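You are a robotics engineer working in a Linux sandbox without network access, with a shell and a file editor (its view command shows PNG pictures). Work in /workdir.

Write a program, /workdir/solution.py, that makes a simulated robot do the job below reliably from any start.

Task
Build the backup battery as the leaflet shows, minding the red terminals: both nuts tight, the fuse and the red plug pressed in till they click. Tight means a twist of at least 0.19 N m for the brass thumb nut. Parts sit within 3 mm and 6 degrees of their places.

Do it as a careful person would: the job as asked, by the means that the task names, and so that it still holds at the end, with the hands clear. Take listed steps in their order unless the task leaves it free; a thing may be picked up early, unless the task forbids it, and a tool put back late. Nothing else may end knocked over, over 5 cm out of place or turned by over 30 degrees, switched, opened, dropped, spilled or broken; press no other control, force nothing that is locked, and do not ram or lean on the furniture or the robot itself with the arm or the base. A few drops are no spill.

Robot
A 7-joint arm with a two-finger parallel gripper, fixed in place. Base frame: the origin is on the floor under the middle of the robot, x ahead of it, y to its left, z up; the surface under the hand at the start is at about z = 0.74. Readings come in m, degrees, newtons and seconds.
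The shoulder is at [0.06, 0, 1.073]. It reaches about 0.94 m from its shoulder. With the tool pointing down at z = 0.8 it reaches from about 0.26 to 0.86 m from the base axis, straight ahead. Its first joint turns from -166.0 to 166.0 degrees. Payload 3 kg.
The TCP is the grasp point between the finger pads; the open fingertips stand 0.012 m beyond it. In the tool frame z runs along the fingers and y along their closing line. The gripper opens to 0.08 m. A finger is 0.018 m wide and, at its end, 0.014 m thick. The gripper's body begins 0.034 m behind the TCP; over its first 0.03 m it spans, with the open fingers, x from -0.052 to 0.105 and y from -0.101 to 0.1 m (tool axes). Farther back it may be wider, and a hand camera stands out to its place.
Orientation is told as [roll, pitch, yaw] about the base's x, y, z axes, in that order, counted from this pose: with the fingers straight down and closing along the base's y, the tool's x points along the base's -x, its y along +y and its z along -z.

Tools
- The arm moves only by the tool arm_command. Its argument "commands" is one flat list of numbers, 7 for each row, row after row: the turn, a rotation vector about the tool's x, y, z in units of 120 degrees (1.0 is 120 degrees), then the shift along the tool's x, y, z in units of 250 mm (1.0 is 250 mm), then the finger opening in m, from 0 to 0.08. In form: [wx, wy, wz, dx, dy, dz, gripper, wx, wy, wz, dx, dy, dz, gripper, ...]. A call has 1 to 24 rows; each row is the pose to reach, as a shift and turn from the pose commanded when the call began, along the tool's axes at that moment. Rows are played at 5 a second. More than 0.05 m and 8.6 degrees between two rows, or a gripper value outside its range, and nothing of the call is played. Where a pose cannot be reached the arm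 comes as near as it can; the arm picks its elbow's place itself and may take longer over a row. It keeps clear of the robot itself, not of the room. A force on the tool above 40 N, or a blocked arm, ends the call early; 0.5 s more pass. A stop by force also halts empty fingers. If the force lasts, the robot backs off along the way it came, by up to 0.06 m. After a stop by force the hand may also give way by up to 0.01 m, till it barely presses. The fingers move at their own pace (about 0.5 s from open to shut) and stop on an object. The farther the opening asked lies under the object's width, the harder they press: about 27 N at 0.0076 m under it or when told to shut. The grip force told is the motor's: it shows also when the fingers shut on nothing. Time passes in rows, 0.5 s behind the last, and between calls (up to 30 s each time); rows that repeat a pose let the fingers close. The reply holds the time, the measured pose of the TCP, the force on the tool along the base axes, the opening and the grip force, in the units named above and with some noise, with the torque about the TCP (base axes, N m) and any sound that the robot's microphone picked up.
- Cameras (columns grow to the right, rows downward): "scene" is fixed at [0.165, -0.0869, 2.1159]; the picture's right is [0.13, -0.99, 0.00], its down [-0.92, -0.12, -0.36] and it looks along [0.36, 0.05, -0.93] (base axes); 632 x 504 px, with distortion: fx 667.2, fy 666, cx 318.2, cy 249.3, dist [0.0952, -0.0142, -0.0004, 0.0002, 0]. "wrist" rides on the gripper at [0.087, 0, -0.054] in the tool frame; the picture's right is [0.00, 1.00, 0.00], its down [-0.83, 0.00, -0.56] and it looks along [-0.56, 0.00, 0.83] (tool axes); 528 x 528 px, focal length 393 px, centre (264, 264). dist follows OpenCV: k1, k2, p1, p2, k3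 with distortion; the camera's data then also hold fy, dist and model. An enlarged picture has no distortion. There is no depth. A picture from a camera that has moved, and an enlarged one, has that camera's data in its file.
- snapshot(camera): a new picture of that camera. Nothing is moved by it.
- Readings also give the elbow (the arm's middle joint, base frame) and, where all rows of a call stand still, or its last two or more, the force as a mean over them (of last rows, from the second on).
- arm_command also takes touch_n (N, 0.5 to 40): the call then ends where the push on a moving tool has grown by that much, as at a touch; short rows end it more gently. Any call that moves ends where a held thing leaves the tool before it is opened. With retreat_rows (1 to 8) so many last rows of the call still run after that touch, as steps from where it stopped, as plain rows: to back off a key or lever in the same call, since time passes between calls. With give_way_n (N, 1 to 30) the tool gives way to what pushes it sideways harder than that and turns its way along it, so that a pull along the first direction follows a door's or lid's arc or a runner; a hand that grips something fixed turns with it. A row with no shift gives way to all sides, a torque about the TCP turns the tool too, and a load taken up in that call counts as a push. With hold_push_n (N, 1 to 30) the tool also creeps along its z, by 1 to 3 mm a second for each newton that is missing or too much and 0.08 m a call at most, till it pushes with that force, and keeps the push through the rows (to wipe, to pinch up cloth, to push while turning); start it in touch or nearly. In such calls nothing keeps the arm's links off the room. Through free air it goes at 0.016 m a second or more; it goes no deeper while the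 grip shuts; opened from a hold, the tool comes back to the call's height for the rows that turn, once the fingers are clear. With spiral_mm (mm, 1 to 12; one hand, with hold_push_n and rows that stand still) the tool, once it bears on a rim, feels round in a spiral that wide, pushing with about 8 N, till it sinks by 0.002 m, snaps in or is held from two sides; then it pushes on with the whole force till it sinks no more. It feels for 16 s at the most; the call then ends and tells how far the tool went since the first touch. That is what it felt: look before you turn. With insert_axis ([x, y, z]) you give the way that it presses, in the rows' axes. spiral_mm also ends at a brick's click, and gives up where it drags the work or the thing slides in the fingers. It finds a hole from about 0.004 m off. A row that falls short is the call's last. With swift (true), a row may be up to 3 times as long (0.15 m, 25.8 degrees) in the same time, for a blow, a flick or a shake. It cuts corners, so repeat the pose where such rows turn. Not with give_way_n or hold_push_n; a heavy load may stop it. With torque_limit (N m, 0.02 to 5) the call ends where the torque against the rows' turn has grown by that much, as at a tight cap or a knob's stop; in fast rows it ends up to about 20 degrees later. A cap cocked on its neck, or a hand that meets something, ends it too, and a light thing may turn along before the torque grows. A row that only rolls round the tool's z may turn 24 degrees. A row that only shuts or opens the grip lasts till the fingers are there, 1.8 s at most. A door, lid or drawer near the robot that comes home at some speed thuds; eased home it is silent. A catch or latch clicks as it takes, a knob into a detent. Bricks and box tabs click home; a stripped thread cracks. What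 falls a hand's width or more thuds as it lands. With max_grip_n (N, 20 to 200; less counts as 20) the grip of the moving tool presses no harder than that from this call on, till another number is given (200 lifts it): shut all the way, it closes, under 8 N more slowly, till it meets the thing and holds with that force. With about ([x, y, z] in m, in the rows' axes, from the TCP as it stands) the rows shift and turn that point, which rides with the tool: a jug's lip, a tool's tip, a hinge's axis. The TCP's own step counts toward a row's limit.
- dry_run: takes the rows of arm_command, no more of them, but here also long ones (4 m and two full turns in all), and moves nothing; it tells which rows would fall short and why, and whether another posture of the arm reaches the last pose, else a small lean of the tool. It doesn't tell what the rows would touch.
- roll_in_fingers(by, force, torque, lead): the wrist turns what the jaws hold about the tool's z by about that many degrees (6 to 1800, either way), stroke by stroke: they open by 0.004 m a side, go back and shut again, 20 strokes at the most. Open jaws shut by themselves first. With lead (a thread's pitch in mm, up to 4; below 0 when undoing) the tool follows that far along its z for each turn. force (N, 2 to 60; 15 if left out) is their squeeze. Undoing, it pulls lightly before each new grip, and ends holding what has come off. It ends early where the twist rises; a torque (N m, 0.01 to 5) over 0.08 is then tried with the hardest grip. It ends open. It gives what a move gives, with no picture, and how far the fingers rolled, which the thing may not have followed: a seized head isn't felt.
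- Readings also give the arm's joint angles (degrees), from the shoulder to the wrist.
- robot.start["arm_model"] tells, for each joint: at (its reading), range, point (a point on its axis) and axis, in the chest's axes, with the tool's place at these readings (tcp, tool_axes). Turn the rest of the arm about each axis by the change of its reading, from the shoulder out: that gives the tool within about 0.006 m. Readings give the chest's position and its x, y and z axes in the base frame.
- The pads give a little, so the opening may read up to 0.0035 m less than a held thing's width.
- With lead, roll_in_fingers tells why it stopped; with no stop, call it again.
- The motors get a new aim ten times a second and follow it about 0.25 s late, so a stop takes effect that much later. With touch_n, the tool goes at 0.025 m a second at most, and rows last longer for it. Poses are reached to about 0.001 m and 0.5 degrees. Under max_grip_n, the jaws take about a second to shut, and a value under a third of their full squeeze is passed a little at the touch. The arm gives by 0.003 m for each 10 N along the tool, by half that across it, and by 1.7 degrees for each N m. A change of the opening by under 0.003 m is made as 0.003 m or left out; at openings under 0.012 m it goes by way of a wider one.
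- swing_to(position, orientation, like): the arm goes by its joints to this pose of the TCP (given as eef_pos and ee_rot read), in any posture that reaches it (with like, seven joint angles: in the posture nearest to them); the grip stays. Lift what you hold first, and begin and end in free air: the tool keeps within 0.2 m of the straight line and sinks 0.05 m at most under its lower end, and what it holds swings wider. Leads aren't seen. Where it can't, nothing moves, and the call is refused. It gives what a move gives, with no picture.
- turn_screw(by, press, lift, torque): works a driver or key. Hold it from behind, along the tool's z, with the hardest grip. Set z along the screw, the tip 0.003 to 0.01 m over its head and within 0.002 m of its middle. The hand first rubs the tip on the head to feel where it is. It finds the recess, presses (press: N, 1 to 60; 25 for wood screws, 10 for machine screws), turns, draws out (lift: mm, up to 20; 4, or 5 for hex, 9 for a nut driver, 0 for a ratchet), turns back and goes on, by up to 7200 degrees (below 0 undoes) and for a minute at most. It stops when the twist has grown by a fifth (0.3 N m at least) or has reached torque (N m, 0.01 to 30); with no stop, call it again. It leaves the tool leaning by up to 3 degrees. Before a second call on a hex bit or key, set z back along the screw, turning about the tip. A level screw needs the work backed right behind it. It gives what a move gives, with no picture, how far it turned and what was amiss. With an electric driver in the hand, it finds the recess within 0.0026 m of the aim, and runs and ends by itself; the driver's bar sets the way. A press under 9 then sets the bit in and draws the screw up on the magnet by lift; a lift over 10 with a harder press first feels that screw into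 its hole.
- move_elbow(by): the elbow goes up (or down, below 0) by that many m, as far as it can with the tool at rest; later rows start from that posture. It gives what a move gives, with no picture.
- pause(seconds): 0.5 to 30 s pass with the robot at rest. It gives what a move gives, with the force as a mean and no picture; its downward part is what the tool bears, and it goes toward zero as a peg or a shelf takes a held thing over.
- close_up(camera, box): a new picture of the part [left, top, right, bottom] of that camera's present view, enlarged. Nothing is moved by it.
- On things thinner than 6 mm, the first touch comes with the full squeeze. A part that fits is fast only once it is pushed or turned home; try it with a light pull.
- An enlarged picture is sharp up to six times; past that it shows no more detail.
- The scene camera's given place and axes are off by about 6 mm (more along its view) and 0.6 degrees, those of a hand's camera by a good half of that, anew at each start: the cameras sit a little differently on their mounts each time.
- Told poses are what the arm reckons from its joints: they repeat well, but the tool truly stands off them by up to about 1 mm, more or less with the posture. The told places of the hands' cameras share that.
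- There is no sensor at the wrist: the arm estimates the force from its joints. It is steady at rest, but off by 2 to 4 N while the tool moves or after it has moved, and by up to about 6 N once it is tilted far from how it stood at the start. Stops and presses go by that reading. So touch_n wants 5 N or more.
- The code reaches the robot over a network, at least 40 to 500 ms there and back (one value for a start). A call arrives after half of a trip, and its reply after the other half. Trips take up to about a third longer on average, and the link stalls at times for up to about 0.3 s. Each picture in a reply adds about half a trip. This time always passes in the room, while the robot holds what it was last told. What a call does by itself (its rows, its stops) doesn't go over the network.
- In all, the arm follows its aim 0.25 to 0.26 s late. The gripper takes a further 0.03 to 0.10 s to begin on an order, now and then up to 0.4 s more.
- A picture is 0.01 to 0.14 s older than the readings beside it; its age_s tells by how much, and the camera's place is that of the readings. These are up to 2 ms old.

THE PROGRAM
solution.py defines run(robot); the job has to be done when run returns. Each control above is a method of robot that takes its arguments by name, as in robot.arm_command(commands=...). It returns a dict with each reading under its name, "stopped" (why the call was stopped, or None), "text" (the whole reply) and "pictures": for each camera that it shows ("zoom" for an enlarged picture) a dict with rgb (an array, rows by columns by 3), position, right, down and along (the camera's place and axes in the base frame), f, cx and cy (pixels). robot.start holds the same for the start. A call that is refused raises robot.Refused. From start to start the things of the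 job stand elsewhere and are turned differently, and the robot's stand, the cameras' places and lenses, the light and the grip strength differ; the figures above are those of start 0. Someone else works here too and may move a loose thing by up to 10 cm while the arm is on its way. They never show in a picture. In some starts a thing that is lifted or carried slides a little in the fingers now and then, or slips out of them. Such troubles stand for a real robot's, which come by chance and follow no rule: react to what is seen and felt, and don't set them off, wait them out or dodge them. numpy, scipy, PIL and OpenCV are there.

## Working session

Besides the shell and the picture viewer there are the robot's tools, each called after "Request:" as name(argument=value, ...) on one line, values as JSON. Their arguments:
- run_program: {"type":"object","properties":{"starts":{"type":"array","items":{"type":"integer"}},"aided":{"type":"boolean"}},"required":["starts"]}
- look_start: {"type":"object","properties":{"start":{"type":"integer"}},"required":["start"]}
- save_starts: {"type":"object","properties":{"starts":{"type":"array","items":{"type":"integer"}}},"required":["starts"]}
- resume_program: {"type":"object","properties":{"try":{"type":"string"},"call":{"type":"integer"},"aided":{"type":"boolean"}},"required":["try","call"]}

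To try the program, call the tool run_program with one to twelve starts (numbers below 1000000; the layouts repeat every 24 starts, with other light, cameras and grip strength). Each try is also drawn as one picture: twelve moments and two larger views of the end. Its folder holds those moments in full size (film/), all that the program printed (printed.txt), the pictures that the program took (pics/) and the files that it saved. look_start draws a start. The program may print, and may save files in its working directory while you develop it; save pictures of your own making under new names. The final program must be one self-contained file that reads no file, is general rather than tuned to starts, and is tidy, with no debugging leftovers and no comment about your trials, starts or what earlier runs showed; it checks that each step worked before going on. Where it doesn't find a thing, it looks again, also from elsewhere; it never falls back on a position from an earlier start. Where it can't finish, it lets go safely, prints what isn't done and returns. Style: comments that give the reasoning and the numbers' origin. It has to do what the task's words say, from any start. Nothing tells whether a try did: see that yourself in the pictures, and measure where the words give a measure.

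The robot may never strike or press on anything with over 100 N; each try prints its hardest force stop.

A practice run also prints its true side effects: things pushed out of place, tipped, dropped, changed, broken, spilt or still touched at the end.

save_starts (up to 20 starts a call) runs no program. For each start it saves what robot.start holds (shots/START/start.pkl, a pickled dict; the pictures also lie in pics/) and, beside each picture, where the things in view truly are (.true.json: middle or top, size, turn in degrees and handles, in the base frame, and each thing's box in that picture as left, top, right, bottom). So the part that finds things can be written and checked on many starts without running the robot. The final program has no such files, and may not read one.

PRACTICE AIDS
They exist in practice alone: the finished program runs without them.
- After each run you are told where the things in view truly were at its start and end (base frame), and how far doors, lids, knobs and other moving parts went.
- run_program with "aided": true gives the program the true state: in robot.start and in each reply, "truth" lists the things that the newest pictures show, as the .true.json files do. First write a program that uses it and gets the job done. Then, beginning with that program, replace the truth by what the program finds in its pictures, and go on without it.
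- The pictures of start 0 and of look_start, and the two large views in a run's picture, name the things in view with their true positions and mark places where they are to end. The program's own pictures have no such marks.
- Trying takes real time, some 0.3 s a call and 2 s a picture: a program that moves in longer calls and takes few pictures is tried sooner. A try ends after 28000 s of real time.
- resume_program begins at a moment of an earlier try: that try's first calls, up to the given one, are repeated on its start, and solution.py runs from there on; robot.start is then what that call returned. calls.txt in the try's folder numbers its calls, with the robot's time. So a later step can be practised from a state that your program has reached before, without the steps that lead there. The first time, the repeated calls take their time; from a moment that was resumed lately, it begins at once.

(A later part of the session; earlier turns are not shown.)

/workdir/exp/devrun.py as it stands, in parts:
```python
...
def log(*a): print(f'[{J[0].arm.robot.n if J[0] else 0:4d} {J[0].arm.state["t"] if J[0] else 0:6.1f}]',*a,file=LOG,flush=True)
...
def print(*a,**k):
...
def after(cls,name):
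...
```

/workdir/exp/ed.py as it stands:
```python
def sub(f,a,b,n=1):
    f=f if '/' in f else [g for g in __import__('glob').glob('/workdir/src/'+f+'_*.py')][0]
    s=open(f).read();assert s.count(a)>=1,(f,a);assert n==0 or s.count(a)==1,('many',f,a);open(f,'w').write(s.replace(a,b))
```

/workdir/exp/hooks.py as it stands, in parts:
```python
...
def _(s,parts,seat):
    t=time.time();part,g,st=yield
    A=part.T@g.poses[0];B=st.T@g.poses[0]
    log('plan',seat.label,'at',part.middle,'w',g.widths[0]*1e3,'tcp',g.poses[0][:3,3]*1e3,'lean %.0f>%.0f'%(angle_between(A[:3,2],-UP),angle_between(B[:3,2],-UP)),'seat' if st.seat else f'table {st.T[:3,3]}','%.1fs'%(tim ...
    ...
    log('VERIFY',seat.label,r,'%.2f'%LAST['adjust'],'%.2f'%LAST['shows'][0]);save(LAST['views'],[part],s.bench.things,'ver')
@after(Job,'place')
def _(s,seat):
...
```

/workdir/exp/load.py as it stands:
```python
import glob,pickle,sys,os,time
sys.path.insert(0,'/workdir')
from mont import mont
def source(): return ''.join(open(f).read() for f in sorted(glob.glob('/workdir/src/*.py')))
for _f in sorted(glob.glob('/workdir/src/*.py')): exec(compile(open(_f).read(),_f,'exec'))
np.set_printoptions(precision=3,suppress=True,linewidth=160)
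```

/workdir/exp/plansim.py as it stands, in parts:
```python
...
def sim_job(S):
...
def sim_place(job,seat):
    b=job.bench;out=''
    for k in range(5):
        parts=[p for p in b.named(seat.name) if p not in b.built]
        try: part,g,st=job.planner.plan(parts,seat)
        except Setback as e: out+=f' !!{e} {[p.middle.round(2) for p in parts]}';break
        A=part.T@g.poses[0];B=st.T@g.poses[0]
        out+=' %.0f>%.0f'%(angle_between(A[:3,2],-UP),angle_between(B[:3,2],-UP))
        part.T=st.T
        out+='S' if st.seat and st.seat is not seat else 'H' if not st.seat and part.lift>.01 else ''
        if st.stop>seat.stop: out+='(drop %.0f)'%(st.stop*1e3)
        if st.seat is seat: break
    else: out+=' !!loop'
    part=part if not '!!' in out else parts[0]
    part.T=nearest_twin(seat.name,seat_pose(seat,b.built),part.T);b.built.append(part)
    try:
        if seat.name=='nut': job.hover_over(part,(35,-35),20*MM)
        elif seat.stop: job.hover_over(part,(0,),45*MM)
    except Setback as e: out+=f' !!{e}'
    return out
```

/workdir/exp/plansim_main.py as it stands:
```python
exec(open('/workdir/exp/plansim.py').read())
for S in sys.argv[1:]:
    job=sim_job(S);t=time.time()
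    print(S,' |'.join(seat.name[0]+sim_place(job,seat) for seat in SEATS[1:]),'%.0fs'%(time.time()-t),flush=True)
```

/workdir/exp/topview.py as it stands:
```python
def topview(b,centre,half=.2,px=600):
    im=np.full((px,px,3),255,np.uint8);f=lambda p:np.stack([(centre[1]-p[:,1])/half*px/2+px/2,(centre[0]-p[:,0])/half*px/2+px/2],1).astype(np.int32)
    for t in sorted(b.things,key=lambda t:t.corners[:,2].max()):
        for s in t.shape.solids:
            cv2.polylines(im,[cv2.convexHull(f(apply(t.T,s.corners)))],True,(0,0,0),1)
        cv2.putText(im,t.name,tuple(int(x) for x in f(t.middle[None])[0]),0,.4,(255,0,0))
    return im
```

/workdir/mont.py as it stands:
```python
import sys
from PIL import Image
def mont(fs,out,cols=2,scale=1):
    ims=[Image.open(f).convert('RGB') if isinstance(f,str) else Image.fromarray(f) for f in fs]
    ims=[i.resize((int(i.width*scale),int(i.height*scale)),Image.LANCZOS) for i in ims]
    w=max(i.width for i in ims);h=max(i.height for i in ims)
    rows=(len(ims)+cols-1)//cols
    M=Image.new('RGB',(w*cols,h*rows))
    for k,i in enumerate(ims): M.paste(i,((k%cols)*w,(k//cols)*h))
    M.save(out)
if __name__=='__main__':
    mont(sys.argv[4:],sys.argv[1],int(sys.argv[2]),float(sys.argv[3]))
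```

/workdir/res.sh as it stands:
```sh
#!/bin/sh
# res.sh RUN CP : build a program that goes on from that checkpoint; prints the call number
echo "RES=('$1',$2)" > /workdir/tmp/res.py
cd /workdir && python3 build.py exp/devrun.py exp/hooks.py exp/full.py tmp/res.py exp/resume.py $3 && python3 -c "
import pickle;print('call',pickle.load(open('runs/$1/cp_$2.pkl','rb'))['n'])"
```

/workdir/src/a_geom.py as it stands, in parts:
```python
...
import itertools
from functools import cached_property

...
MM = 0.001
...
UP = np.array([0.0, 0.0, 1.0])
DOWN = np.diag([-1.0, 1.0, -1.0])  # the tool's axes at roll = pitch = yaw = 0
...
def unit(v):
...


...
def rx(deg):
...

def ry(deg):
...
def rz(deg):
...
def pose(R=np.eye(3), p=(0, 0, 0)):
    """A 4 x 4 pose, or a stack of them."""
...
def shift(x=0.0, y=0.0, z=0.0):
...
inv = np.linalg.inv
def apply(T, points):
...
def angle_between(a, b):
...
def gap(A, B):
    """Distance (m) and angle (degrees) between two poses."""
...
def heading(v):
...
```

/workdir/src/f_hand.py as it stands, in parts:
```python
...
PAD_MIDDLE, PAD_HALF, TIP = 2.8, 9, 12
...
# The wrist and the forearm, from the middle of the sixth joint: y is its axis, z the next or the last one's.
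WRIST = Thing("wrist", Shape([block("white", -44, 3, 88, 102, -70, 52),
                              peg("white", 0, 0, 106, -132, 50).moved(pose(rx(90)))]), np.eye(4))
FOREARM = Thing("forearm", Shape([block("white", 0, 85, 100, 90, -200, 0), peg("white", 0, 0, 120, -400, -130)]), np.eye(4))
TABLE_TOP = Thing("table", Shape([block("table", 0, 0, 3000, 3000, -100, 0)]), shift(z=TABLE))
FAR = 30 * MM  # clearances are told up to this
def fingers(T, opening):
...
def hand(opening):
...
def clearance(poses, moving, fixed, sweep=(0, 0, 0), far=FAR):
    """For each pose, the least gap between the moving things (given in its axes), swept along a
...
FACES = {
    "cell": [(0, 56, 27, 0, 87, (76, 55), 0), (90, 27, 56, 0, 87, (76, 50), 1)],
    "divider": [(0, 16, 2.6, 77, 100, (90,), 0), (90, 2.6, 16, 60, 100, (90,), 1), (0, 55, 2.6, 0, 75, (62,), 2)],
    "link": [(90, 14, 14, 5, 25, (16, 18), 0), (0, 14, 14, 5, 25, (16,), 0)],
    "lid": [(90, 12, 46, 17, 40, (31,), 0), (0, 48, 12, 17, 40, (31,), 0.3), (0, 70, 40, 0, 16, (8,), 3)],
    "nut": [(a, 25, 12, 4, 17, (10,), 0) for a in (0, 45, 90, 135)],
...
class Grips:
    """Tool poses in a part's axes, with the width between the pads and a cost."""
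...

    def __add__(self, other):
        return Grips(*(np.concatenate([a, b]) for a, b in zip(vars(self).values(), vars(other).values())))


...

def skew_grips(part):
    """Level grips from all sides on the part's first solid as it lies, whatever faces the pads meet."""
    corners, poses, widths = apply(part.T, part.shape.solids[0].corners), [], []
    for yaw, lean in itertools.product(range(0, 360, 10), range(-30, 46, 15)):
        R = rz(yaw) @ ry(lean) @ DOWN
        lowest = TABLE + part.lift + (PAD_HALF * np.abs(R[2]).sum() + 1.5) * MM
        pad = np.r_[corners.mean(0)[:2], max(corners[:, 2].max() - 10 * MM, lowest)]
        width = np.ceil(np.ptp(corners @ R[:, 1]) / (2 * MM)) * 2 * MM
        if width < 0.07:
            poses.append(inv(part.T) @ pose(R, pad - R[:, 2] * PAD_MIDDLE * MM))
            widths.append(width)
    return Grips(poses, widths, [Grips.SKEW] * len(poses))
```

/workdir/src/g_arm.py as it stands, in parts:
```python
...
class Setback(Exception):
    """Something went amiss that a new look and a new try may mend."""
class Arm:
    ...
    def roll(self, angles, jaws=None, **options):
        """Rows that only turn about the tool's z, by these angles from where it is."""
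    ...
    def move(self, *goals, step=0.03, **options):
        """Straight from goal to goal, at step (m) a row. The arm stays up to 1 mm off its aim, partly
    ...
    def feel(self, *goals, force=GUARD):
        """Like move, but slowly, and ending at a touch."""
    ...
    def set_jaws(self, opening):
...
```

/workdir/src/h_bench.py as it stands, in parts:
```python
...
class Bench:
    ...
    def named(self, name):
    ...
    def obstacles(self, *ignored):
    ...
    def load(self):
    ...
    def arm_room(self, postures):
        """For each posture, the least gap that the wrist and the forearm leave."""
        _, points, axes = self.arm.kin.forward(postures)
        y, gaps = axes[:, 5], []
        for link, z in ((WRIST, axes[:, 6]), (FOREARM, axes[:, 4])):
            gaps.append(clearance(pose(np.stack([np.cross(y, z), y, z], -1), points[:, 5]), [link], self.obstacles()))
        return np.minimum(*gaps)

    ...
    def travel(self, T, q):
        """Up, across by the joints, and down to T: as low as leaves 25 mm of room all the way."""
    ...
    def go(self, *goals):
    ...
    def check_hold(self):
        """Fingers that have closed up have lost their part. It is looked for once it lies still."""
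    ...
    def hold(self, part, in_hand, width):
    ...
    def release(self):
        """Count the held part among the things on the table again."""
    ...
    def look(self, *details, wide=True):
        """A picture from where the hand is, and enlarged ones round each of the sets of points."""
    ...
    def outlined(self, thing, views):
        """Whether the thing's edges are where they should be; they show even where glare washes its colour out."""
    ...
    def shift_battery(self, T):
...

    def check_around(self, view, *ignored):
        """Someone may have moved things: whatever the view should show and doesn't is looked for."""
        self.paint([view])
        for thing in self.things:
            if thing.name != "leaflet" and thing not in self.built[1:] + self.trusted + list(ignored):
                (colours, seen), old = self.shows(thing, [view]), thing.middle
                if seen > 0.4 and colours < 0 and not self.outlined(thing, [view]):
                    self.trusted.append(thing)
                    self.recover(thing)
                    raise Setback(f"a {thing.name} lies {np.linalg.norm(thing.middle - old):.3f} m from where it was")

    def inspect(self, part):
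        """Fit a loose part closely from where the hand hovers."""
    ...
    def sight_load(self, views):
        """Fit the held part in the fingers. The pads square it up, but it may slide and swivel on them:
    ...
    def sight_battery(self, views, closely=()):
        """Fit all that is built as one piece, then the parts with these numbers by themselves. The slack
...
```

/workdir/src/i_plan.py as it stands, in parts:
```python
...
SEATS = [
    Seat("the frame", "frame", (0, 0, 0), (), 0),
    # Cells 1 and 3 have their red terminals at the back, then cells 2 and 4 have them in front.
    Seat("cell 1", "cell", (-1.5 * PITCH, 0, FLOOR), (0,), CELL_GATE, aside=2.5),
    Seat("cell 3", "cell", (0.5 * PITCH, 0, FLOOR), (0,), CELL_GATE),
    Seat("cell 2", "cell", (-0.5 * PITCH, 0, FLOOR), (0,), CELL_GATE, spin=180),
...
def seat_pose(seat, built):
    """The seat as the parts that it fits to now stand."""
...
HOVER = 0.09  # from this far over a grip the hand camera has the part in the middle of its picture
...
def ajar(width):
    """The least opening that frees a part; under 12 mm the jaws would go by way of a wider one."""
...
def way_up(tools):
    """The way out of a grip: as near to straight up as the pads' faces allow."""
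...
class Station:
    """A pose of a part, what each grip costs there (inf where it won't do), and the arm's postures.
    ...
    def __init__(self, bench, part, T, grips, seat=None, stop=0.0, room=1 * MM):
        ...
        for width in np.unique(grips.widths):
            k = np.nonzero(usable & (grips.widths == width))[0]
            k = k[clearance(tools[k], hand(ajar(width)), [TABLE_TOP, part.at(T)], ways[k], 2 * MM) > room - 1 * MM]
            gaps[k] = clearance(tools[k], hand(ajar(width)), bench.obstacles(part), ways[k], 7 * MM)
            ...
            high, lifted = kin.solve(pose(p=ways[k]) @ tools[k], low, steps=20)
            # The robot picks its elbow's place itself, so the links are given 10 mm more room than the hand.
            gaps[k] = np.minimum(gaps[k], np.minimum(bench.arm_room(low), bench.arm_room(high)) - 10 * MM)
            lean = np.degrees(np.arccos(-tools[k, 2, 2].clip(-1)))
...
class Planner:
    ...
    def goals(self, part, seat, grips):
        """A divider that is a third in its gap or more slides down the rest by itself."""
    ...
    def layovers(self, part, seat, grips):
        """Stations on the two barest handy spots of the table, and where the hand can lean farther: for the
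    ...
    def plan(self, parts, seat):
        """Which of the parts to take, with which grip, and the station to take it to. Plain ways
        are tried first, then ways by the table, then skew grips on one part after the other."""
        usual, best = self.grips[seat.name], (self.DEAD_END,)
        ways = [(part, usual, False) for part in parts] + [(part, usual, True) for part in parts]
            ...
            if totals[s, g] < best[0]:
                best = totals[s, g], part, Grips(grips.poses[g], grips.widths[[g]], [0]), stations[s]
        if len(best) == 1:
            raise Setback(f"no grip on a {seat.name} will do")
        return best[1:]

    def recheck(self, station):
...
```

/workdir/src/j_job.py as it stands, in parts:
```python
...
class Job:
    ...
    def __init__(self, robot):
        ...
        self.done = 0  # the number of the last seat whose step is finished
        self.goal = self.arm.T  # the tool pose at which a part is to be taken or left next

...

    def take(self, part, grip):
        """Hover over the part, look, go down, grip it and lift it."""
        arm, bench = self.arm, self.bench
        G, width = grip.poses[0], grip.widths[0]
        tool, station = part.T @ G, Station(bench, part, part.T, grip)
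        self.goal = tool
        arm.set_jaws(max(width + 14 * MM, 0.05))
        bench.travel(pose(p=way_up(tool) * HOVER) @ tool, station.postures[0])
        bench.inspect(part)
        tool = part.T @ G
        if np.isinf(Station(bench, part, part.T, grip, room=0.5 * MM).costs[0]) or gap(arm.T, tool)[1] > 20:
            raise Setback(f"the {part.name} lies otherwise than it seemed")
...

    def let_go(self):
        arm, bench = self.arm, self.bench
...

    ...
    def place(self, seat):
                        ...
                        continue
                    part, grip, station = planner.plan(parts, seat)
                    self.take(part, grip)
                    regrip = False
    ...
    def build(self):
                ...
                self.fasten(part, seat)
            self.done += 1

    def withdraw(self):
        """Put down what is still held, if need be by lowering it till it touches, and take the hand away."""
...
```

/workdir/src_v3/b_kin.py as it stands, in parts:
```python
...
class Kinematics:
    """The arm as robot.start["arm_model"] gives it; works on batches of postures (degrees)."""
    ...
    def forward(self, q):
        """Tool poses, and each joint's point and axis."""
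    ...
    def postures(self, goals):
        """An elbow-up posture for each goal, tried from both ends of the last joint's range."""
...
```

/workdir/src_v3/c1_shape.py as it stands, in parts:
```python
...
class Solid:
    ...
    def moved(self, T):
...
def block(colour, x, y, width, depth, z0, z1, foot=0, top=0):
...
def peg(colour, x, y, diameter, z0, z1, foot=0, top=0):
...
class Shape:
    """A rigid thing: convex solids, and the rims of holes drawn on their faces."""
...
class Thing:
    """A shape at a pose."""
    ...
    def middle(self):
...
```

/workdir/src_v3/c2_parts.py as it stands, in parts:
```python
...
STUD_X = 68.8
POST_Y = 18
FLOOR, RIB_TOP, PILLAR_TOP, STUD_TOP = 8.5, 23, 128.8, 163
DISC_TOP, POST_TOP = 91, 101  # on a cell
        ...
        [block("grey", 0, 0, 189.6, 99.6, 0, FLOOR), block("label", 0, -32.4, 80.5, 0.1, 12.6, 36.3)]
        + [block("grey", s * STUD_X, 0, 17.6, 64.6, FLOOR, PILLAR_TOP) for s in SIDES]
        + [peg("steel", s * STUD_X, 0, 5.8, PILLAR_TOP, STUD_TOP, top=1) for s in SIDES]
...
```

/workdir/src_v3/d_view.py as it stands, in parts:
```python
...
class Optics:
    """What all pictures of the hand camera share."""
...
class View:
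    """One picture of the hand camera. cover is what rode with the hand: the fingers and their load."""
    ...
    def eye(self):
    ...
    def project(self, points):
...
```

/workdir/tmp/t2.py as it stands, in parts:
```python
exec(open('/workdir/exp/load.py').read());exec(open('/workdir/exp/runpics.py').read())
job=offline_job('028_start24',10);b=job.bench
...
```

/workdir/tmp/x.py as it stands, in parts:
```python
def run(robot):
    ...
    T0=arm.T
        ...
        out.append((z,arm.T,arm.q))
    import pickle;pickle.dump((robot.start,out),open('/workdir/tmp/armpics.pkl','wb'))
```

View /workdir/tmp/m.png

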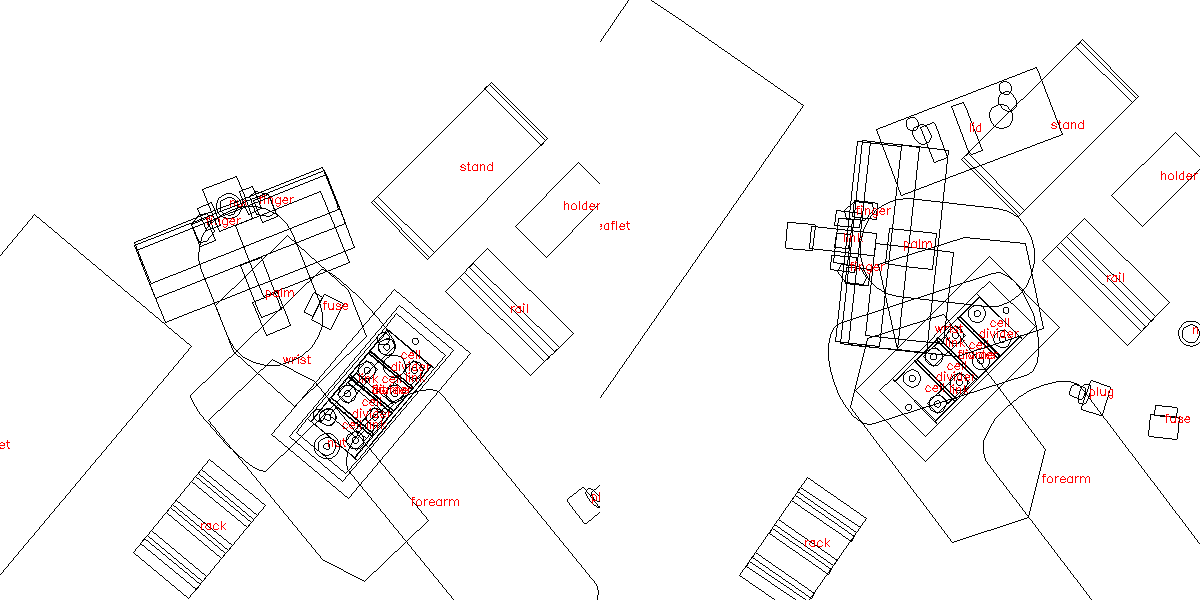

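```bash
cd /workdir && cat > tmp/t4.py <<'E'
exec(open('/workdir/exp/load.py').read())
start,out=pickle.load(open('tmp/armpics.pkl','rb'));kin=Kinematics(start);ims=[]
for n,plane in ((0,'yz'),(4,'xz'),(3,'xz')):
    z,T,q=out[n];v=View(z,Optics())
    _,P,A=kin.forward(q);y=A[0,5];F=pose(np.stack([np.cross(y,A[0,4]),y,A[0,4]],-1),P[0,5])
    print(unit(apply(inv(F),v.eye)))
    zz,aa=np.meshgrid(np.arange(-300,100,.75),np.arange(-150,170,.75));zz*=MM;aa*=MM
    L=np.stack([0*aa,aa,zz],-1) if plane=='yz' else np.stack([aa,0*aa+(.1 if n==4 else 0),zz],-1)
    uv=v.project(apply(F,L)).astype(np.float32);im=cv2.remap(z['rgb'],uv[...,0]-.5,uv[...,1]-.5,cv2.INTER_LINEAR)
    for g in range(-300,101,50):
        u=int((g+300)/.75);im[::4,min(u,im.shape[1]-1)]=(255,0,0);cv2.putText(im,str(g),(u+2,12),0,.4,(255,255,0))
        if -150<=g: w=int((g+150)/.75);im[w,::4]=(255,0,0);cv2.putText(im,str(g),(2,w-2),0,.4,(255,255,0))
    ims.append(im)
mont(ims,'tmp/m.png',cols=3)
E
python3 tmp/t4.py
```

```text
[-0.832 -0.076 -0.55 ]
[-0.31   0.573 -0.758]
[-0.031 -0.634 -0.773]
```

View /workdir/tmp/m.png

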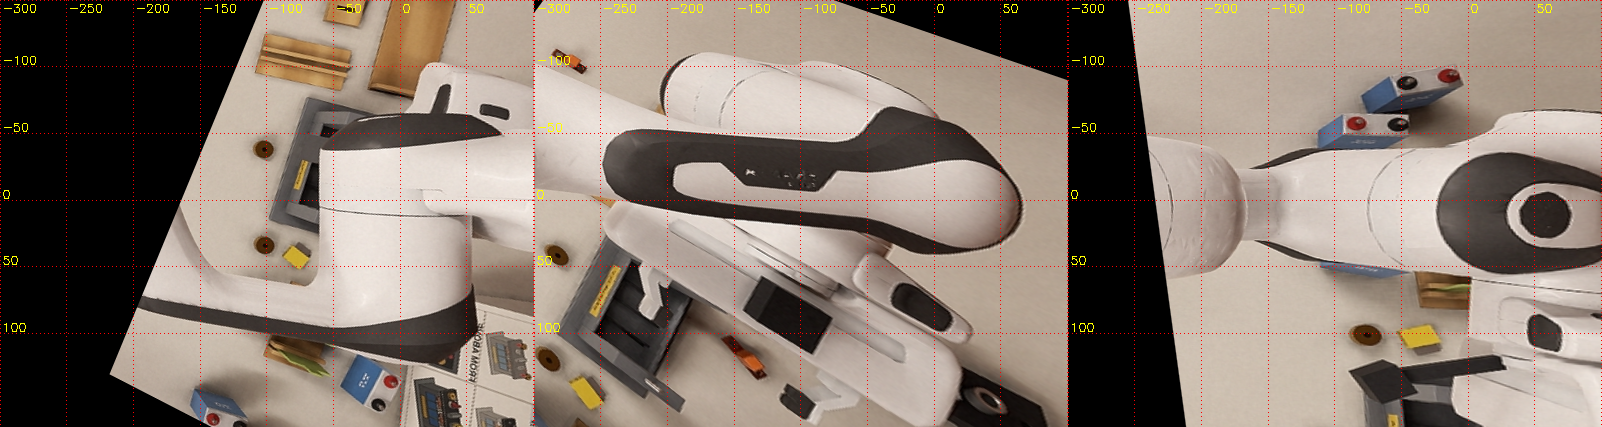

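```bash
cd /workdir && cat > tmp/e1.py <<'E'
exec(open('/workdir/exp/ed.py').read())
sub('f','''WRIST = Thing("wrist", Shape([block("white", -44, 3, 88, 102, -70, 52),
                              peg("white", 0, 0, 106, -132, 50).moved(pose(rx(90)))]), np.eye(4))
FOREARM = Thing("forearm", Shape([block("white", 0, 85, 100, 90, -200, 0), peg("white", 0, 0, 120, -400, -130)]), np.eye(4))
''','''WRIST = Shape([block("white", -44, -5, 88, 100, -70, 50), peg("white", 0, 0, 96, -128, 55).moved(pose(rx(90)))])
FOREARM = Shape([block("white", 0, 82, 72, 56, -200, 0), peg("white", 0, 0, 112, -400, -160)])
''')
sub('h','''            gaps.append(clearance(pose(np.stack([np.cross(y, z), y, z], -1), points[:, 5]), [link], self.obstacles()))
''','''            poses = pose(np.stack([np.cross(y, z), y, z], -1), points[:, 5])
            gaps.append(clearance(poses, [Thing("arm", link, np.eye(4))], self.obstacles()))
''')
E
python3 tmp/e1.py; cat > tmp/t3.py <<'E'
exec(open('/workdir/exp/plansim.py').read())
for S,K,at in (('27',13,(.73,.54)),('34',10,(.67,.59))):
  for KK in (K,5,11) if K>11 else (K,):
    job=sim_job(S);b=job.bench;kin=b.arm.kin
    seat=SEATS[K];part=min(b.named(seat.name),key=lambda p:np.linalg.norm(p.middle[:2]-at))
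    for s in SEATS[1:KK]:
        p=[p for p in b.named(s.name) if p not in b.built and p is not part][0];p.T=seat_pose(s,b.built);b.built.append(p)
    g=job.planner.grips[seat.name]+skew_grips(part);tools=part.T@g.poses
    k=np.nonzero(tools[:,2,2]<-.15)[0];tools=tools[k]
    c=np.array([clearance(T,hand(ajar(w)),b.obstacles(part),UP*HOVER)[0] for T,w in zip(tools,g.widths[k])])
    q,ok=kin.postures(tools);ok&=c>.001;r=b.arm_room(q)
    print(S,KK,part.middle,b.built[0].middle,ok.sum())
    for i in np.argsort(-np.where(ok,r,-1))[:3]: print('  ',k[i]>=len(job.planner.grips[seat.name].costs),'room %.1f lean %.0f'%(r[i]*1e3,angle_between(tools[i,:3,2],-UP)),q[i].round(),kin.forward(q[i])[1][0,[3,5],2],tools[i,2,3])
print(kin.lo,kin.hi)
for S in range(25,36):
    job=sim_job(str(S));b=job.bench;f=b.built[0].middle
    print(S,'frame r %.2f az %.0f yaw %.0f'%(np.hypot(*f[:2]),heading(f),heading(b.built[0].T[:3,0])-heading(f)),[(t.name,round(float(np.hypot(*t.middle[:2])),2),round(heading(t.middle)-heading(f))) for t in b.things if np.hypot(*t.middle[:2])>.82 and t.name in FACES])
E
python3 tmp/t3.py
```

```text
27 13 [0.735 0.543 0.748] [0.548 0.4   0.822] 18
   False room -5.9 lean 24 [40. 86. -2. 30. -8. 41. 24.] [1.011 0.915] 0.7580390993571313
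   False room -5.9 lean 24 [  40.   87.   -2.   30.   -8.   41. -156.] [1.01  0.915] 0.7580390993571313
   True room -25.8 lean 30 [  40.   80.   -2.   46.   -7.   25. -164.] [1.049 0.893] 0.7562189779146612
27 5 [0.735 0.543 0.748] [0.548 0.4   0.822] 22
   False room -2.6 lean 24 [40. 86. -2. 30. -8. 41. 24.] [1.011 0.915] 0.7580390993571313
   False room -2.6 lean 24 [  40.   87.   -2.   30.   -8.   41. -156.] [1.01  0.915] 0.7580390993571313
   True room -8.4 lean 30 [ 37.  80.   2.  45.   9.  26. -20.] [1.048 0.894] 0.7562189779146612
27 11 [0.735 0.543 0.748] [0.548 0.4   0.822] 22
   False room -2.6 lean 24 [40. 86. -2. 30. -8. 41. 24.] [1.011 0.915] 0.7580390993571313
   False room -2.6 lean 24 [  40.   87.   -2.   30.   -8.   41. -156.] [1.01  0.915] 0.7580390993571313
   True room -8.4 lean 30 [ 37.  80.   2.  45.   9.  26. -20.] [1.048 0.894] 0.7562189779146612
34 10 [0.669 0.595 0.753] [0.551 0.48  0.821] 24
   False room -7.3 lean 30 [ 48.  77. -13.  46.  48.  41. 111.] [1.066 0.929] 0.7656204824746321
   False room -9.7 lean 24 [ 41.  80.   3.  39.  19.  45. -54.] [1.047 0.934] 0.7660386587514927
   False room -10.4 lean 24 [ 41.  82.   3.  36.  19.  46. -54.] [1.038 0.931] 0.763298022085539
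[-164.  -99. -164.    6. -164.  -33. -209.] [164.  99. 164. 174. 164. 179. 119.]
25 frame r 0.62 az 29 yaw 20 [('cell', 0.87, 22), ('cell', 0.82, 0), ('divider', 0.9, 9), ('divider', 0.87, 7), ('divider', 0.85, 5), ('plug', 0.85, -22)]
26 frame r 0.65 az -2 yaw -75 [('lid', 0.82, -12)]
27 frame r 0.68 az 36 yaw -76 [('cell', 0.85, -1), ('lid', 0.85, -17), ('link', 0.83, 6), ('nut', 0.91, 0)]
28 frame r 0.74 az 47 yaw -92 [('divider', 0.84, 17), ('divider', 0.83, 15), ('divider', 0.83, 12), ('lid', 0.85, 1), ('fuse', 0.84, -32), ('link', 0.85, -27), ('nut', 0.85, -10)]
29 frame r 0.69 az 47 yaw -90 [('cell', 0.83, 15), ('lid', 0.85, 1)]
30 frame r 0.55 az 41 yaw 11 [('lid', 0.88, -13), ('fuse', 0.88, 1)]
31 frame r 0.63 az -0 yaw -92 [('lid', 0.84, -17)]
32 frame r 0.77 az 47 yaw -9 [('lid', 0.9, -22), ('link', 0.85, -8), ('nut', 0.91, -30)]
33 frame r 0.55 az 30 yaw -17 [('cell', 0.86, -2), ('divider', 0.88, 12), ('divider', 0.86, 10), ('divider', 0.84, 8), ('plug', 0.82, -27)]
34 frame r 0.73 az 41 yaw -86 [('cell', 0.89, 14), ('cell', 0.86, 25), ('lid', 0.91, -10), ('link', 0.89, 1), ('nut', 0.83, -28)]
35 frame r 0.64 az 1 yaw -81 [('lid', 0.93, -9)]
```

```bash
cd /workdir
cat > tmp/e1.py <<'E'
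exec(open('/workdir/exp/ed.py').read())
sub('f','''def skew_grips(part):''','''def pillar_grips():
    """Across either pillar of the frame, from its outer side; the lower, the less it tends to tip."""
    poses, costs = [], []
    for end, flip, lean, height in itertools.product((0, 180), (0, 180), range(0, 81, 8), (60, 80, 100, 120)):
        R = ry(lean) @ rz(flip) @ DOWN
        poses.append(pose(rz(end)) @ pose(R, (np.array([STUD_X + 1, 0, height]) - R[:, 2] * PAD_MIDDLE) * MM))
        costs.append(height / 60)
    return Grips(poses, [PILLAR_DEPTH * MM] * len(poses), costs)


def skew_grips(part):''')
sub('f','''    def __add__(self, other):''','''    def only(self, k):
        return Grips(self.poses[k], self.widths[[k]], [0])

    def __add__(self, other):''')
sub('c2','''FLOOR, RIB_TOP, PILLAR_TOP, STUD_TOP = 8.5, 23, 128.8, 163''','''FLOOR, RIB_TOP, PILLAR_TOP, STUD_TOP, PILLAR_DEPTH = 8.5, 23, 128.8, 163, 64.6''')
sub('c2','17.6, 64.6, FLOOR','17.6, PILLAR_DEPTH, FLOOR')
sub('i','''part, Grips(grips.poses[g], grips.widths[[g]], [0]), stations[s]
        if len(best) == 1:
            raise Setback(f"no grip on a {seat.name} will do")
        return best[1:]
''','''part, grips.only(g), stations[s]
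        return best[1:]

    def slide_grip(self, way):
        """The grip by which the battery can be slid along the way, if there is one and the way is free."""
        bench, grips = self.bench, pillar_grips()
        frame, others = bench.built[0], bench.obstacles(*bench.built)[1:]
        on_table = bench.margin.flat[np.linalg.norm(bench.places - frame.T[:3, 3] - way, axis=2).argmin()] > 0.12
        if not on_table or clearance(shift(*unit(way) * 0.004), bench.built, others, way)[0] < 3 * MM:
            return None
        costs = grips.costs + Station(bench, frame, frame.T, grips).costs
        costs[clearance(frame.T @ grips.poses, hand(0.08), others, way) < 5 * MM] = np.inf
        with bench.supposing(way):
            costs += Station(bench, frame, frame.T, grips).costs
        return grips.only(costs.argmin()) if np.isfinite(costs.min()) else None

    def make_room(self, parts, seat):
        """The shortest slide of the battery after which one of the parts can be put in: its grip and its way."""
        toward_robot = -unit(self.bench.built[0].middle * (1, 1, 0))
        for distance, angle in itertools.product((0.035, 0.07, 0.11), sorted(range(-150, 181, 30), key=abs)):
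            way = distance * rz(angle) @ toward_robot
            grip = self.slide_grip(way)
            with self.bench.supposing(way):
                if grip and self.plan(parts, seat):
                    return grip, way
        raise Setback(f"no grip on a {seat.name} will do")
''')
sub('i','''        are tried first, then ways by the table, then skew grips on one part after the other."""''','''        are tried first, then ways by the table, then skew grips on one part after the other.
        Empty if there is no way."""''')
sub('i','''            # The robot picks its elbow's place itself, so the links are given 10 mm more room than the hand.
            gaps[k] = np.minimum(gaps[k], np.minimum(bench.arm_room(low), bench.arm_room(high)) - 10 * MM)''','''            # The robot picks its elbow's place itself, so the links are given 8 mm more room than the hand.
            gaps[k] = np.minimum(gaps[k], np.minimum(bench.arm_room(low), bench.arm_room(high)) - 8 * MM)''')
sub('h','''    def check_around(self''','''    @contextmanager
    def supposing(self, way):
        """For planning: the battery as if it had been slid along the way."""
        T = self.built[0].T
        self.shift_battery(shift(*way) @ T)
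        yield
        self.shift_battery(T)

    def check_around(self''')
sub('a','''from functools''','''from contextlib import contextmanager
from functools''')
old=open('/workdir/src/j_job.py').read()
a=old.index('    def take(self');b=old.index('    def let_go(self')
new='''    def approach(self, part, grip):
        """Hover over the place where the part is to be gripped."""
        self.goal = part.T @ grip.poses[0]
        posture = Station(self.bench, part, part.T, grip).postures[0]
        self.arm.set_jaws(max(grip.widths[0] + 14 * MM, 0.05))
        self.bench.travel(pose(p=way_up(self.goal) * HOVER) @ self.goal, posture)

    def seize(self, part, grip):
        """Go down from the hovering place, with the jaws as wide as there is room for, and shut them."""
        arm, bench = self.arm, self.bench
        tool, width = part.T @ grip.poses[0], grip.widths[0]
        if np.isinf(Station(bench, part, part.T, grip, room=0.5 * MM).costs[0]) or gap(arm.T, tool)[1] > 20:
            raise Setback(f"the {part.name} lies otherwise than it seemed")
        way = way_up(tool)
        openings = [ajar(width) + extra * MM for extra in (0, 3, 6, 10)]
        gaps = [clearance(tool, hand(o), bench.things, way * HOVER, 3 * MM)[0] for o in openings]
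        arm.set_jaws(max(o for o, g in zip(openings, gaps) if g >= gaps[0] - 0.1 * MM))
        bench.go(pose(p=way * 0.04) @ tool)
        if part not in bench.trusted and not bench.outlined(part, bench.look(part.corners, wide=False)):
            bench.trusted.append(part)
            bench.go(pose(p=way * HOVER) @ tool)
            raise Setback(f"the {part.name} seems to have been moved")
        if not (arm.feel(pose(p=way * 0.006) @ tool) and arm.feel(tool)):
            arm.move(pose(p=way * HOVER) @ tool)
            raise Setback(f"the fingers met something on the way to the {part.name}")
        if min(finger.lift for finger in fingers(tool, width)) < 0.9 * MM:  # a thin part: bear on the table
            arm.move(shift(z=-1.8 * MM) @ tool)
        arm.roll([0] * 2, [min(arm.asked, ajar(width - 2 * MM))] * 2)  # with little run-up the pads meet it gently
        arm.set_jaws(0)
        if not max(0.5 * MM, 0.5 * width - 2 * MM) < arm.opening < width + 2 * MM:
            self.unhand(max(width, arm.opening))
            raise Setback(f"the grip on the {part.name} failed")
        return tool

    def unhand(self, width):
        arm = self.arm
        arm.set_jaws(ajar(width))
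        tool, way = arm.aim, way_up(arm.aim)
        arm.feel(pose(p=way * 0.025) @ tool)
        self.bench.go(pose(p=way * HOVER) @ tool)

    def take(self, part, grip):
        arm, bench = self.arm, self.bench
        self.approach(part, grip)
        bench.inspect(part)
        tool = self.seize(part, grip)
        bench.hold(part, inv(grip.poses[0]), min(grip.widths[0], arm.opening + 2 * MM))
        arm.feel(shift(z=0.02) @ tool)
        bench.check_hold()
        bench.go(pose(p=way_up(tool) * HOVER) @ tool)
        bench.sight_load(bench.look(bench.load().corners, wide=False))

    def slide(self, grip, way):
        """Slide the battery over the table by one of its pillars."""
        arm, bench, frame = self.arm, self.bench, self.bench.built[0]
        self.approach(frame, grip)
        views = bench.look()
        bench.check_around(views[0])
        bench.sight_battery(views)
        bench.trusted.append(frame)
        tool = self.seize(frame, grip)
        done = arm.feel(shift(*way) @ tool, force=25)
        gone = (arm.T - tool)[:3, 3] * (1, 1, 0)
        bench.shift_battery(shift(*gone) @ frame.T)
        self.slid += gone
        self.unhand(grip.widths[0])
        bench.sight_battery(bench.look())
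        if not done:
            raise Setback("the battery met something while it was slid")

    def slide_back(self):
        """Nothing may end over 5 cm out of its place; 4 cm leave some for what the nuts' strokes drag."""
        for share in (1, 0.7, 1, 0.7):
            grip = np.linalg.norm(self.slid) > 0.04 and self.planner.slide_grip(-share * self.slid)
            try:
                if grip:
                    self.slide(grip, -share * self.slid)
            except Setback as setback:
                print(f"the battery: {setback}")

'''
open('/workdir/src/j_job.py','w').write(old[:a]+new+old[b:])
sub('j','''        arm, bench = self.arm, self.bench
        bench.check_hold()
        part = bench.release()
        arm.set_jaws(ajar(bench.width))
        tool, way = arm.aim, way_up(arm.aim)
        arm.feel(pose(p=way * 0.025) @ tool)
        bench.go(pose(p=way * HOVER) @ tool)
        return part
''','''        self.bench.check_hold()
        part = self.bench.release()
        self.unhand(self.bench.width)
        return part
''')
sub('j','''                    part, grip, station = planner.plan(parts, seat)
''','''                    plan = planner.plan(parts, seat)
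                    if not plan:
                        self.slide(*planner.make_room(parts, seat))
                        continue
                    part, grip, station = plan
''')
sub('j','''            self.done += 1
''','''            self.done += 1
            self.slide_back()
''')
sub('j','''        self.goal = self.arm.T  #''','''        self.slid = np.zeros(3)  # how far the battery has been slid to make room
        self.goal = self.arm.T  #''')
sub('/workdir/exp/hooks.py','''    t=time.time();part,g,st=yield
''','''    t=time.time();r=yield
    if not r: log('plan',seat.label,'NONE %.1fs'%(time.time()-t));return
    part,g,st=r
''')
sub('/workdir/exp/hooks.py','''@after(Job,'place')''','''@after(Job,'slide')
def _(s,g,way):
    A=s.bench.built[0].T@g.poses[0];log('SLIDE',way*1e3,'tcp',g.poses[0][:3,3]*1e3,'lean %.0f'%angle_between(A[:3,2],-UP));yield
    log('  slid',s.slid*1e3)
@after(Job,'place')''')
sub('/workdir/exp/plansim.py','''        try: part,g,st=job.planner.plan(parts,seat)
        except''','''        try:
            r=job.planner.plan(parts,seat)
            if not r:
                t=time.time();g,way=job.planner.make_room(parts,seat);b.shift_battery(shift(*way)@b.built[0].T);job.slid+=way
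                out+=f' SLIDE {(way*1e3).round()} z{g.poses[0][2,3]*1e3:.0f} lean{angle_between(g.poses[0][:3,2],-UP):.0f} {time.time()-t:.0f}s';continue
            part,g,st=r
        except''')
sub('/workdir/exp/plansim.py','''    return out''','''    if np.linalg.norm(job.slid)>.04:
        if job.planner.slide_grip(-job.slid): b.shift_battery(shift(*-job.slid)@b.built[0].T);job.slid*=0;out+=' BACK'
        else: out+=' !!noback'
    return out''')
E
python3 tmp/e1.py; (OMP_NUM_THREADS=1 python3 exp/plansim_main.py 27 32 > tmp/a.txt &  OMP_NUM_THREADS=1 python3 exp/plansim_main.py 34 31 25 > tmp/b.txt; wait); cat tmp/a.txt tmp/b.txt
```

```text
27 c 18>18 |c 6>6 |c 12>12 |c 18>18 |d 0>0 |d 0>0 |d 0>0 |l 12>12 |l 12>12 |l 12>12 12>12 |l 2>0 |n 0>0 |n !!no grip on a nut will do [array([0.73, 0.54, 0.75])] |f 12>12 24>66 |p 30>78 24s
32 c 18>18 |c 6>6 |c 6>6 |c 18>18 |d 0>0 |d 0>0 |d 0>0 |l 12>12 |l 12>12 |l 6>6 |l 32>36 16>12 |n 4>0 |n 23>30 |f 15>15H 42>48 |p !!no grip on a plug will do [array([0.62, 0.41, 0.75])] 30s
34 c 18>18 |c 6>6 |c 24>24 6>6 |c 12>12 18>18 |d 0>0 |d 0>0 |d 0>0 |l 12>12 |l 12>12 |l SLIDE [-11. -33.   0.] z102 lean32 4s 24>24 |l 20>30 |n 0>0 |n 0>0 |f 24>66 |p 30>78 32s
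31 c 18>18 |c 6>6 |c 6>6 |c 18>18 |d 0>0 |d 0>0 |d 0>0 |l 12>12 |l 12>12 |l 11>12 54>36 12>12 |l 10>18 |n 0>0 |n 2>0 |f 30>30H 24>66 |p 18>18 30>78 33s
25 c 18>18 |c 6>6 |c 6>6 |c 12>12 18>18 |d 0>0 |d 18>18 |d 36>36(drop 25) |l 11>12 |l 12>12 |l 12>12 |l 4>0 |n 0>0 |n 0>0 |f 0>0H 42>48 |p 30>78S(drop 4) 0>0 33s
```

```bash
cd /workdir && cat > tmp/t3.py <<'E'
exec(open('/workdir/exp/plansim.py').read());exec(open('/workdir/exp/topview.py').read())
ims=[]
for S,K,at in (('27',13,(.73,.54)),('32',15,(.62,.41))):
    job=sim_job(S);b=job.bench;kin=b.arm.kin
    seat=SEATS[K];part=min(b.named(seat.name),key=lambda p:np.linalg.norm(p.middle[:2]-at))
    for s in SEATS[1:K]:
        p=[p for p in b.named(s.name) if p not in b.built and p is not part][0];p.T=seat_pose(s,b.built);b.built.append(p)
    ims.append(topview(b,b.built[0].middle,.3))
    g=pillar_grips();fr=b.built[0];c=Station(b,fr,fr.T,g).costs
    tools=fr.T@g.poses;cl=clearance(tools,hand(.07),b.things,UP*.09);q,ok=kin.postures(tools)
    print(S,np.isfinite(c).sum(),(cl>.001).sum(),ok.sum(),((cl>.001)&ok).sum())
    for k in np.nonzero(cl>.001)[0]: print('   ',(g.poses[k][:3,3]*1e3).round(),round(angle_between(tools[k,:3,2],-UP)),tools[k,2,0]>0,ok[k],round(cl[k]*1e3),round(b.arm_room(q[k])[0]*1e3),c[k].round(1))
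    tr=-unit(fr.middle*(1,1,0))
    for d in (.035,.07,.11): print([(a,round(clearance(shift(*unit(w)*.004),b.built,b.obstacles(*b.built)[1:],w)[0]*1e3)) for a in range(-150,181,30) for w in [d*rz(a)@tr]])
mont(ims,'tmp/m.png')
E
python3 tmp/t3.py
```

```text
27 0 0 172 0
[(-150, -9), (-120, -5), (-90, 13), (-60, 22), (-30, 25), (0, 26), (30, 13), (60, -4), (90, -6), (120, -6), (150, -6), (180, -9)]
[(-150, -9), (-120, -9), (-90, -6), (-60, -6), (-30, 14), (0, 26), (30, 1), (60, -6), (90, -6), (120, -6), (150, -9), (180, -9)]
[(-150, -9), (-120, -9), (-90, -21), (-60, -6), (-30, 14), (0, 26), (30, -6), (60, -6), (90, -6), (120, -22), (150, -13), (180, -9)]
32 0 0 58 0
[(-150, 20), (-120, 2), (-90, 0), (-60, 8), (-30, 24), (0, 30), (30, 30), (60, 30), (90, 30), (120, 30), (150, 30), (180, 30)]
[(-150, 17), (-120, -1), (-90, -6), (-60, -6), (-30, 11), (0, 30), (30, 30), (60, 30), (90, 30), (120, 30), (150, 24), (180, 10)]
[(-150, -17), (-120, -2), (-90, -21), (-60, -21), (-30, -3), (0, 30), (30, 30), (60, -3), (90, -9), (120, 20), (150, -8), (180, -22)]
```

View /workdir/tmp/m.png

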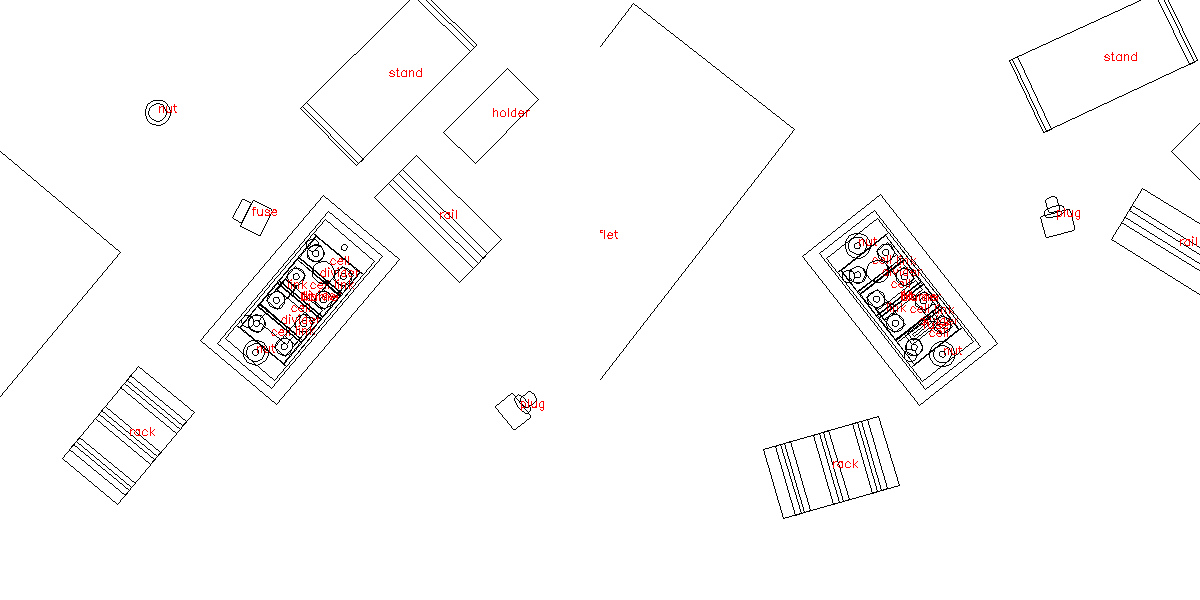

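```bash
cd /workdir && cat > tmp/e1.py <<'E'
exec(open('/workdir/exp/ed.py').read())
sub('f','''    """Across either pillar of the frame, from its outer side; the lower, the less it tends to tip."""''','''    """Across either pillar of the frame, from its outer side; the lower, the less it tends to tip.
    The width is what lets the fingers pass the lid."""''')
sub('f','[PILLAR_DEPTH * MM] * len(poses)','[73 * MM] * len(poses)')
sub('c2','''FLOOR, RIB_TOP, PILLAR_TOP, STUD_TOP, PILLAR_DEPTH = 8.5, 23, 128.8, 163, 64.6''','''FLOOR, RIB_TOP, PILLAR_TOP, STUD_TOP = 8.5, 23, 128.8, 163''')
sub('c2','17.6, PILLAR_DEPTH, FLOOR','17.6, 64.6, FLOOR')
E
python3 tmp/e1.py; (OMP_NUM_THREADS=1 python3 exp/plansim_main.py 27 34 > tmp/a.txt &  OMP_NUM_THREADS=1 python3 exp/plansim_main.py 32 > tmp/b.txt; wait); cat tmp/a.txt tmp/b.txt
```

```text
27 c 18>18 |c 6>6 |c 12>12 |c 18>18 |d 0>0 |d 0>0 |d 0>0 |l 12>12 |l 12>12 |l 12>12 12>12 |l 2>0 |n 0>0 |n SLIDE [-14. -32.   0.] z122 lean32 10s 24>24 |f 6>6 24>66 |p 30>78 37s
34 c 18>18 |c 6>6 |c 24>24 6>6 |c 12>12 18>18 |d 0>0 |d 0>0 |d 0>0 |l 12>12 |l 12>12 |l SLIDE [-11. -33.   0.] z102 lean32 4s 24>24 |l 20>30 |n 0>0 |n 0>0 |f 24>66 |p 30>78 35s
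32 c 18>18 |c 6>6 |c 6>6 |c 18>18 |d 0>0 |d 0>0 |d 0>0 |l 12>12 |l 12>12 |l 6>6 |l 32>36 16>12 |n 4>0 |n 23>30 |f 15>15H 42>48 |p !!no grip on a plug will do [array([0.62, 0.41, 0.75])] 109s
```

```bash
cd /workdir && cat > tmp/e1.py <<'E'
exec(open('/workdir/exp/ed.py').read())
sub('i','''        costs[clearance(frame.T @ grips.poses, hand(0.08), others, way) < 5 * MM] = np.inf
''','''        costs[clearance(frame.T @ grips.poses, hand(0.08), others, way) < 5 * MM] = np.inf
        costs[clearance(frame.T @ grips.poses, hand(0.067), bench.built) < 0] = np.inf  # the pads would meet the lid
''')
E
python3 tmp/e1.py; cat > tmp/t3.py <<'E'
exec(open('/workdir/exp/plansim.py').read());exec(open('/workdir/exp/topview.py').read())
for S,K,at in (('32',15,(.62,.41)),):
    job=sim_job(S);b=job.bench;kin=b.arm.kin;P=job.planner
    seat=SEATS[K];part=min(b.named(seat.name),key=lambda p:np.linalg.norm(p.middle[:2]-at))
    for s in SEATS[1:K]:
        p=[p for p in b.named(s.name) if p not in b.built and p is not part][0];p.T=seat_pose(s,b.built);b.built.append(p)
    tr=-unit(b.built[0].middle*(1,1,0));g=P.grips['plug']
    for d in (0,.11):
        print(d,d and P.slide_grip(d*tr))
        with b.supposing(d*tr):
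            L=P.layovers(part,seat,g);tab=np.min([s.costs for s in L if not s.seat],0)
            lean=np.degrees(np.arccos(-g.poses[:,2,2]));up=g.poses[:,2,0]>0
            k=np.isfinite(tab);print('table',sorted(set(zip(lean[k].round().astype(int).tolist(),up[k].tolist(),g.widths[k].tolist()))))
            for s in P.goals(part,seat,g)+[s for s in L if s.seat]:
                k=np.isfinite(s.costs);print(round(heading((inv(b.built[0].T)@s.T)[:3,0])),k.sum(),'up',lean[k&up&(g.widths>.02)].max(initial=0).round(),'down',lean[k&~up&(g.widths>.02)].max(initial=0).round(),(k&np.isfinite(tab)).sum())
E
python3 tmp/t3.py
```

```text
0 0
table [(54, False, 0.03), (60, False, 0.03), (66, False, 0.03), (72, False, 0.03), (78, False, 0.03), (78, True, 0.03), (84, False, 0.03), (84, True, 0.03), (90, False, 0.03), (90, True, 0.03), (96, False, 0.03), (96, True, 0.03), (102, False, 0.03), (102, True, 0.03), (108, False, 0.03), (108, True, 0.03), (114, False, 0.03), (114, True, 0.03), (120, False, 0.03), (120, True, 0.03), (126, False, 0.03), (126, True, 0.03), (132, False, 0.03), (132, True, 0.03), (138, False, 0.03), (138, True, 0.03), (144, True, 0.03), (150, True, 0.03), (156, True, 0.03)]
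0 150 up 42.0 down 36.0 0
-180 150 up 42.0 down 36.0 0
30 160 up 60.0 down 60.0 0
60 61 up 18.0 down 18.0 0
90 56 up 18.0 down 18.0 0
120 76 up 18.0 down 18.0 0
150 137 up 60.0 down 54.0 0
-150 160 up 60.0 down 60.0 0
-120 61 up 18.0 down 18.0 0
-90 56 up 18.0 down 18.0 0
-60 76 up 18.0 down 18.0 0
-30 137 up 60.0 down 54.0 0
0.11 None
table [(54, False, 0.03), (60, False, 0.03), (66, False, 0.03), (72, False, 0.03), (78, False, 0.03), (78, True, 0.03), (84, False, 0.03), (84, True, 0.03), (90, False, 0.03), (90, True, 0.03), (96, False, 0.03), (96, True, 0.03), (102, False, 0.03), (102, True, 0.03), (108, False, 0.03), (108, True, 0.03), (114, False, 0.03), (114, True, 0.03), (120, False, 0.03), (120, True, 0.03), (126, False, 0.03), (126, True, 0.03), (132, False, 0.03), (132, True, 0.03), (138, False, 0.03), (138, True, 0.03), (144, True, 0.03), (150, True, 0.03), (156, True, 0.03)]
0 207 up 42.0 down 36.0 0
-180 207 up 42.0 down 36.0 0
30 229 up 48.0 down 54.0 0
60 111 up 48.0 down 18.0 0
90 74 up 18.0 down 18.0 0
120 170 up 78.0 down 78.0 6
150 206 up 60.0 down 48.0 0
-150 229 up 48.0 down 54.0 0
-120 111 up 48.0 down 18.0 0
-90 74 up 18.0 down 18.0 0
-60 170 up 78.0 down 78.0 6
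-30 206 up 60.0 down 48.0 0
```

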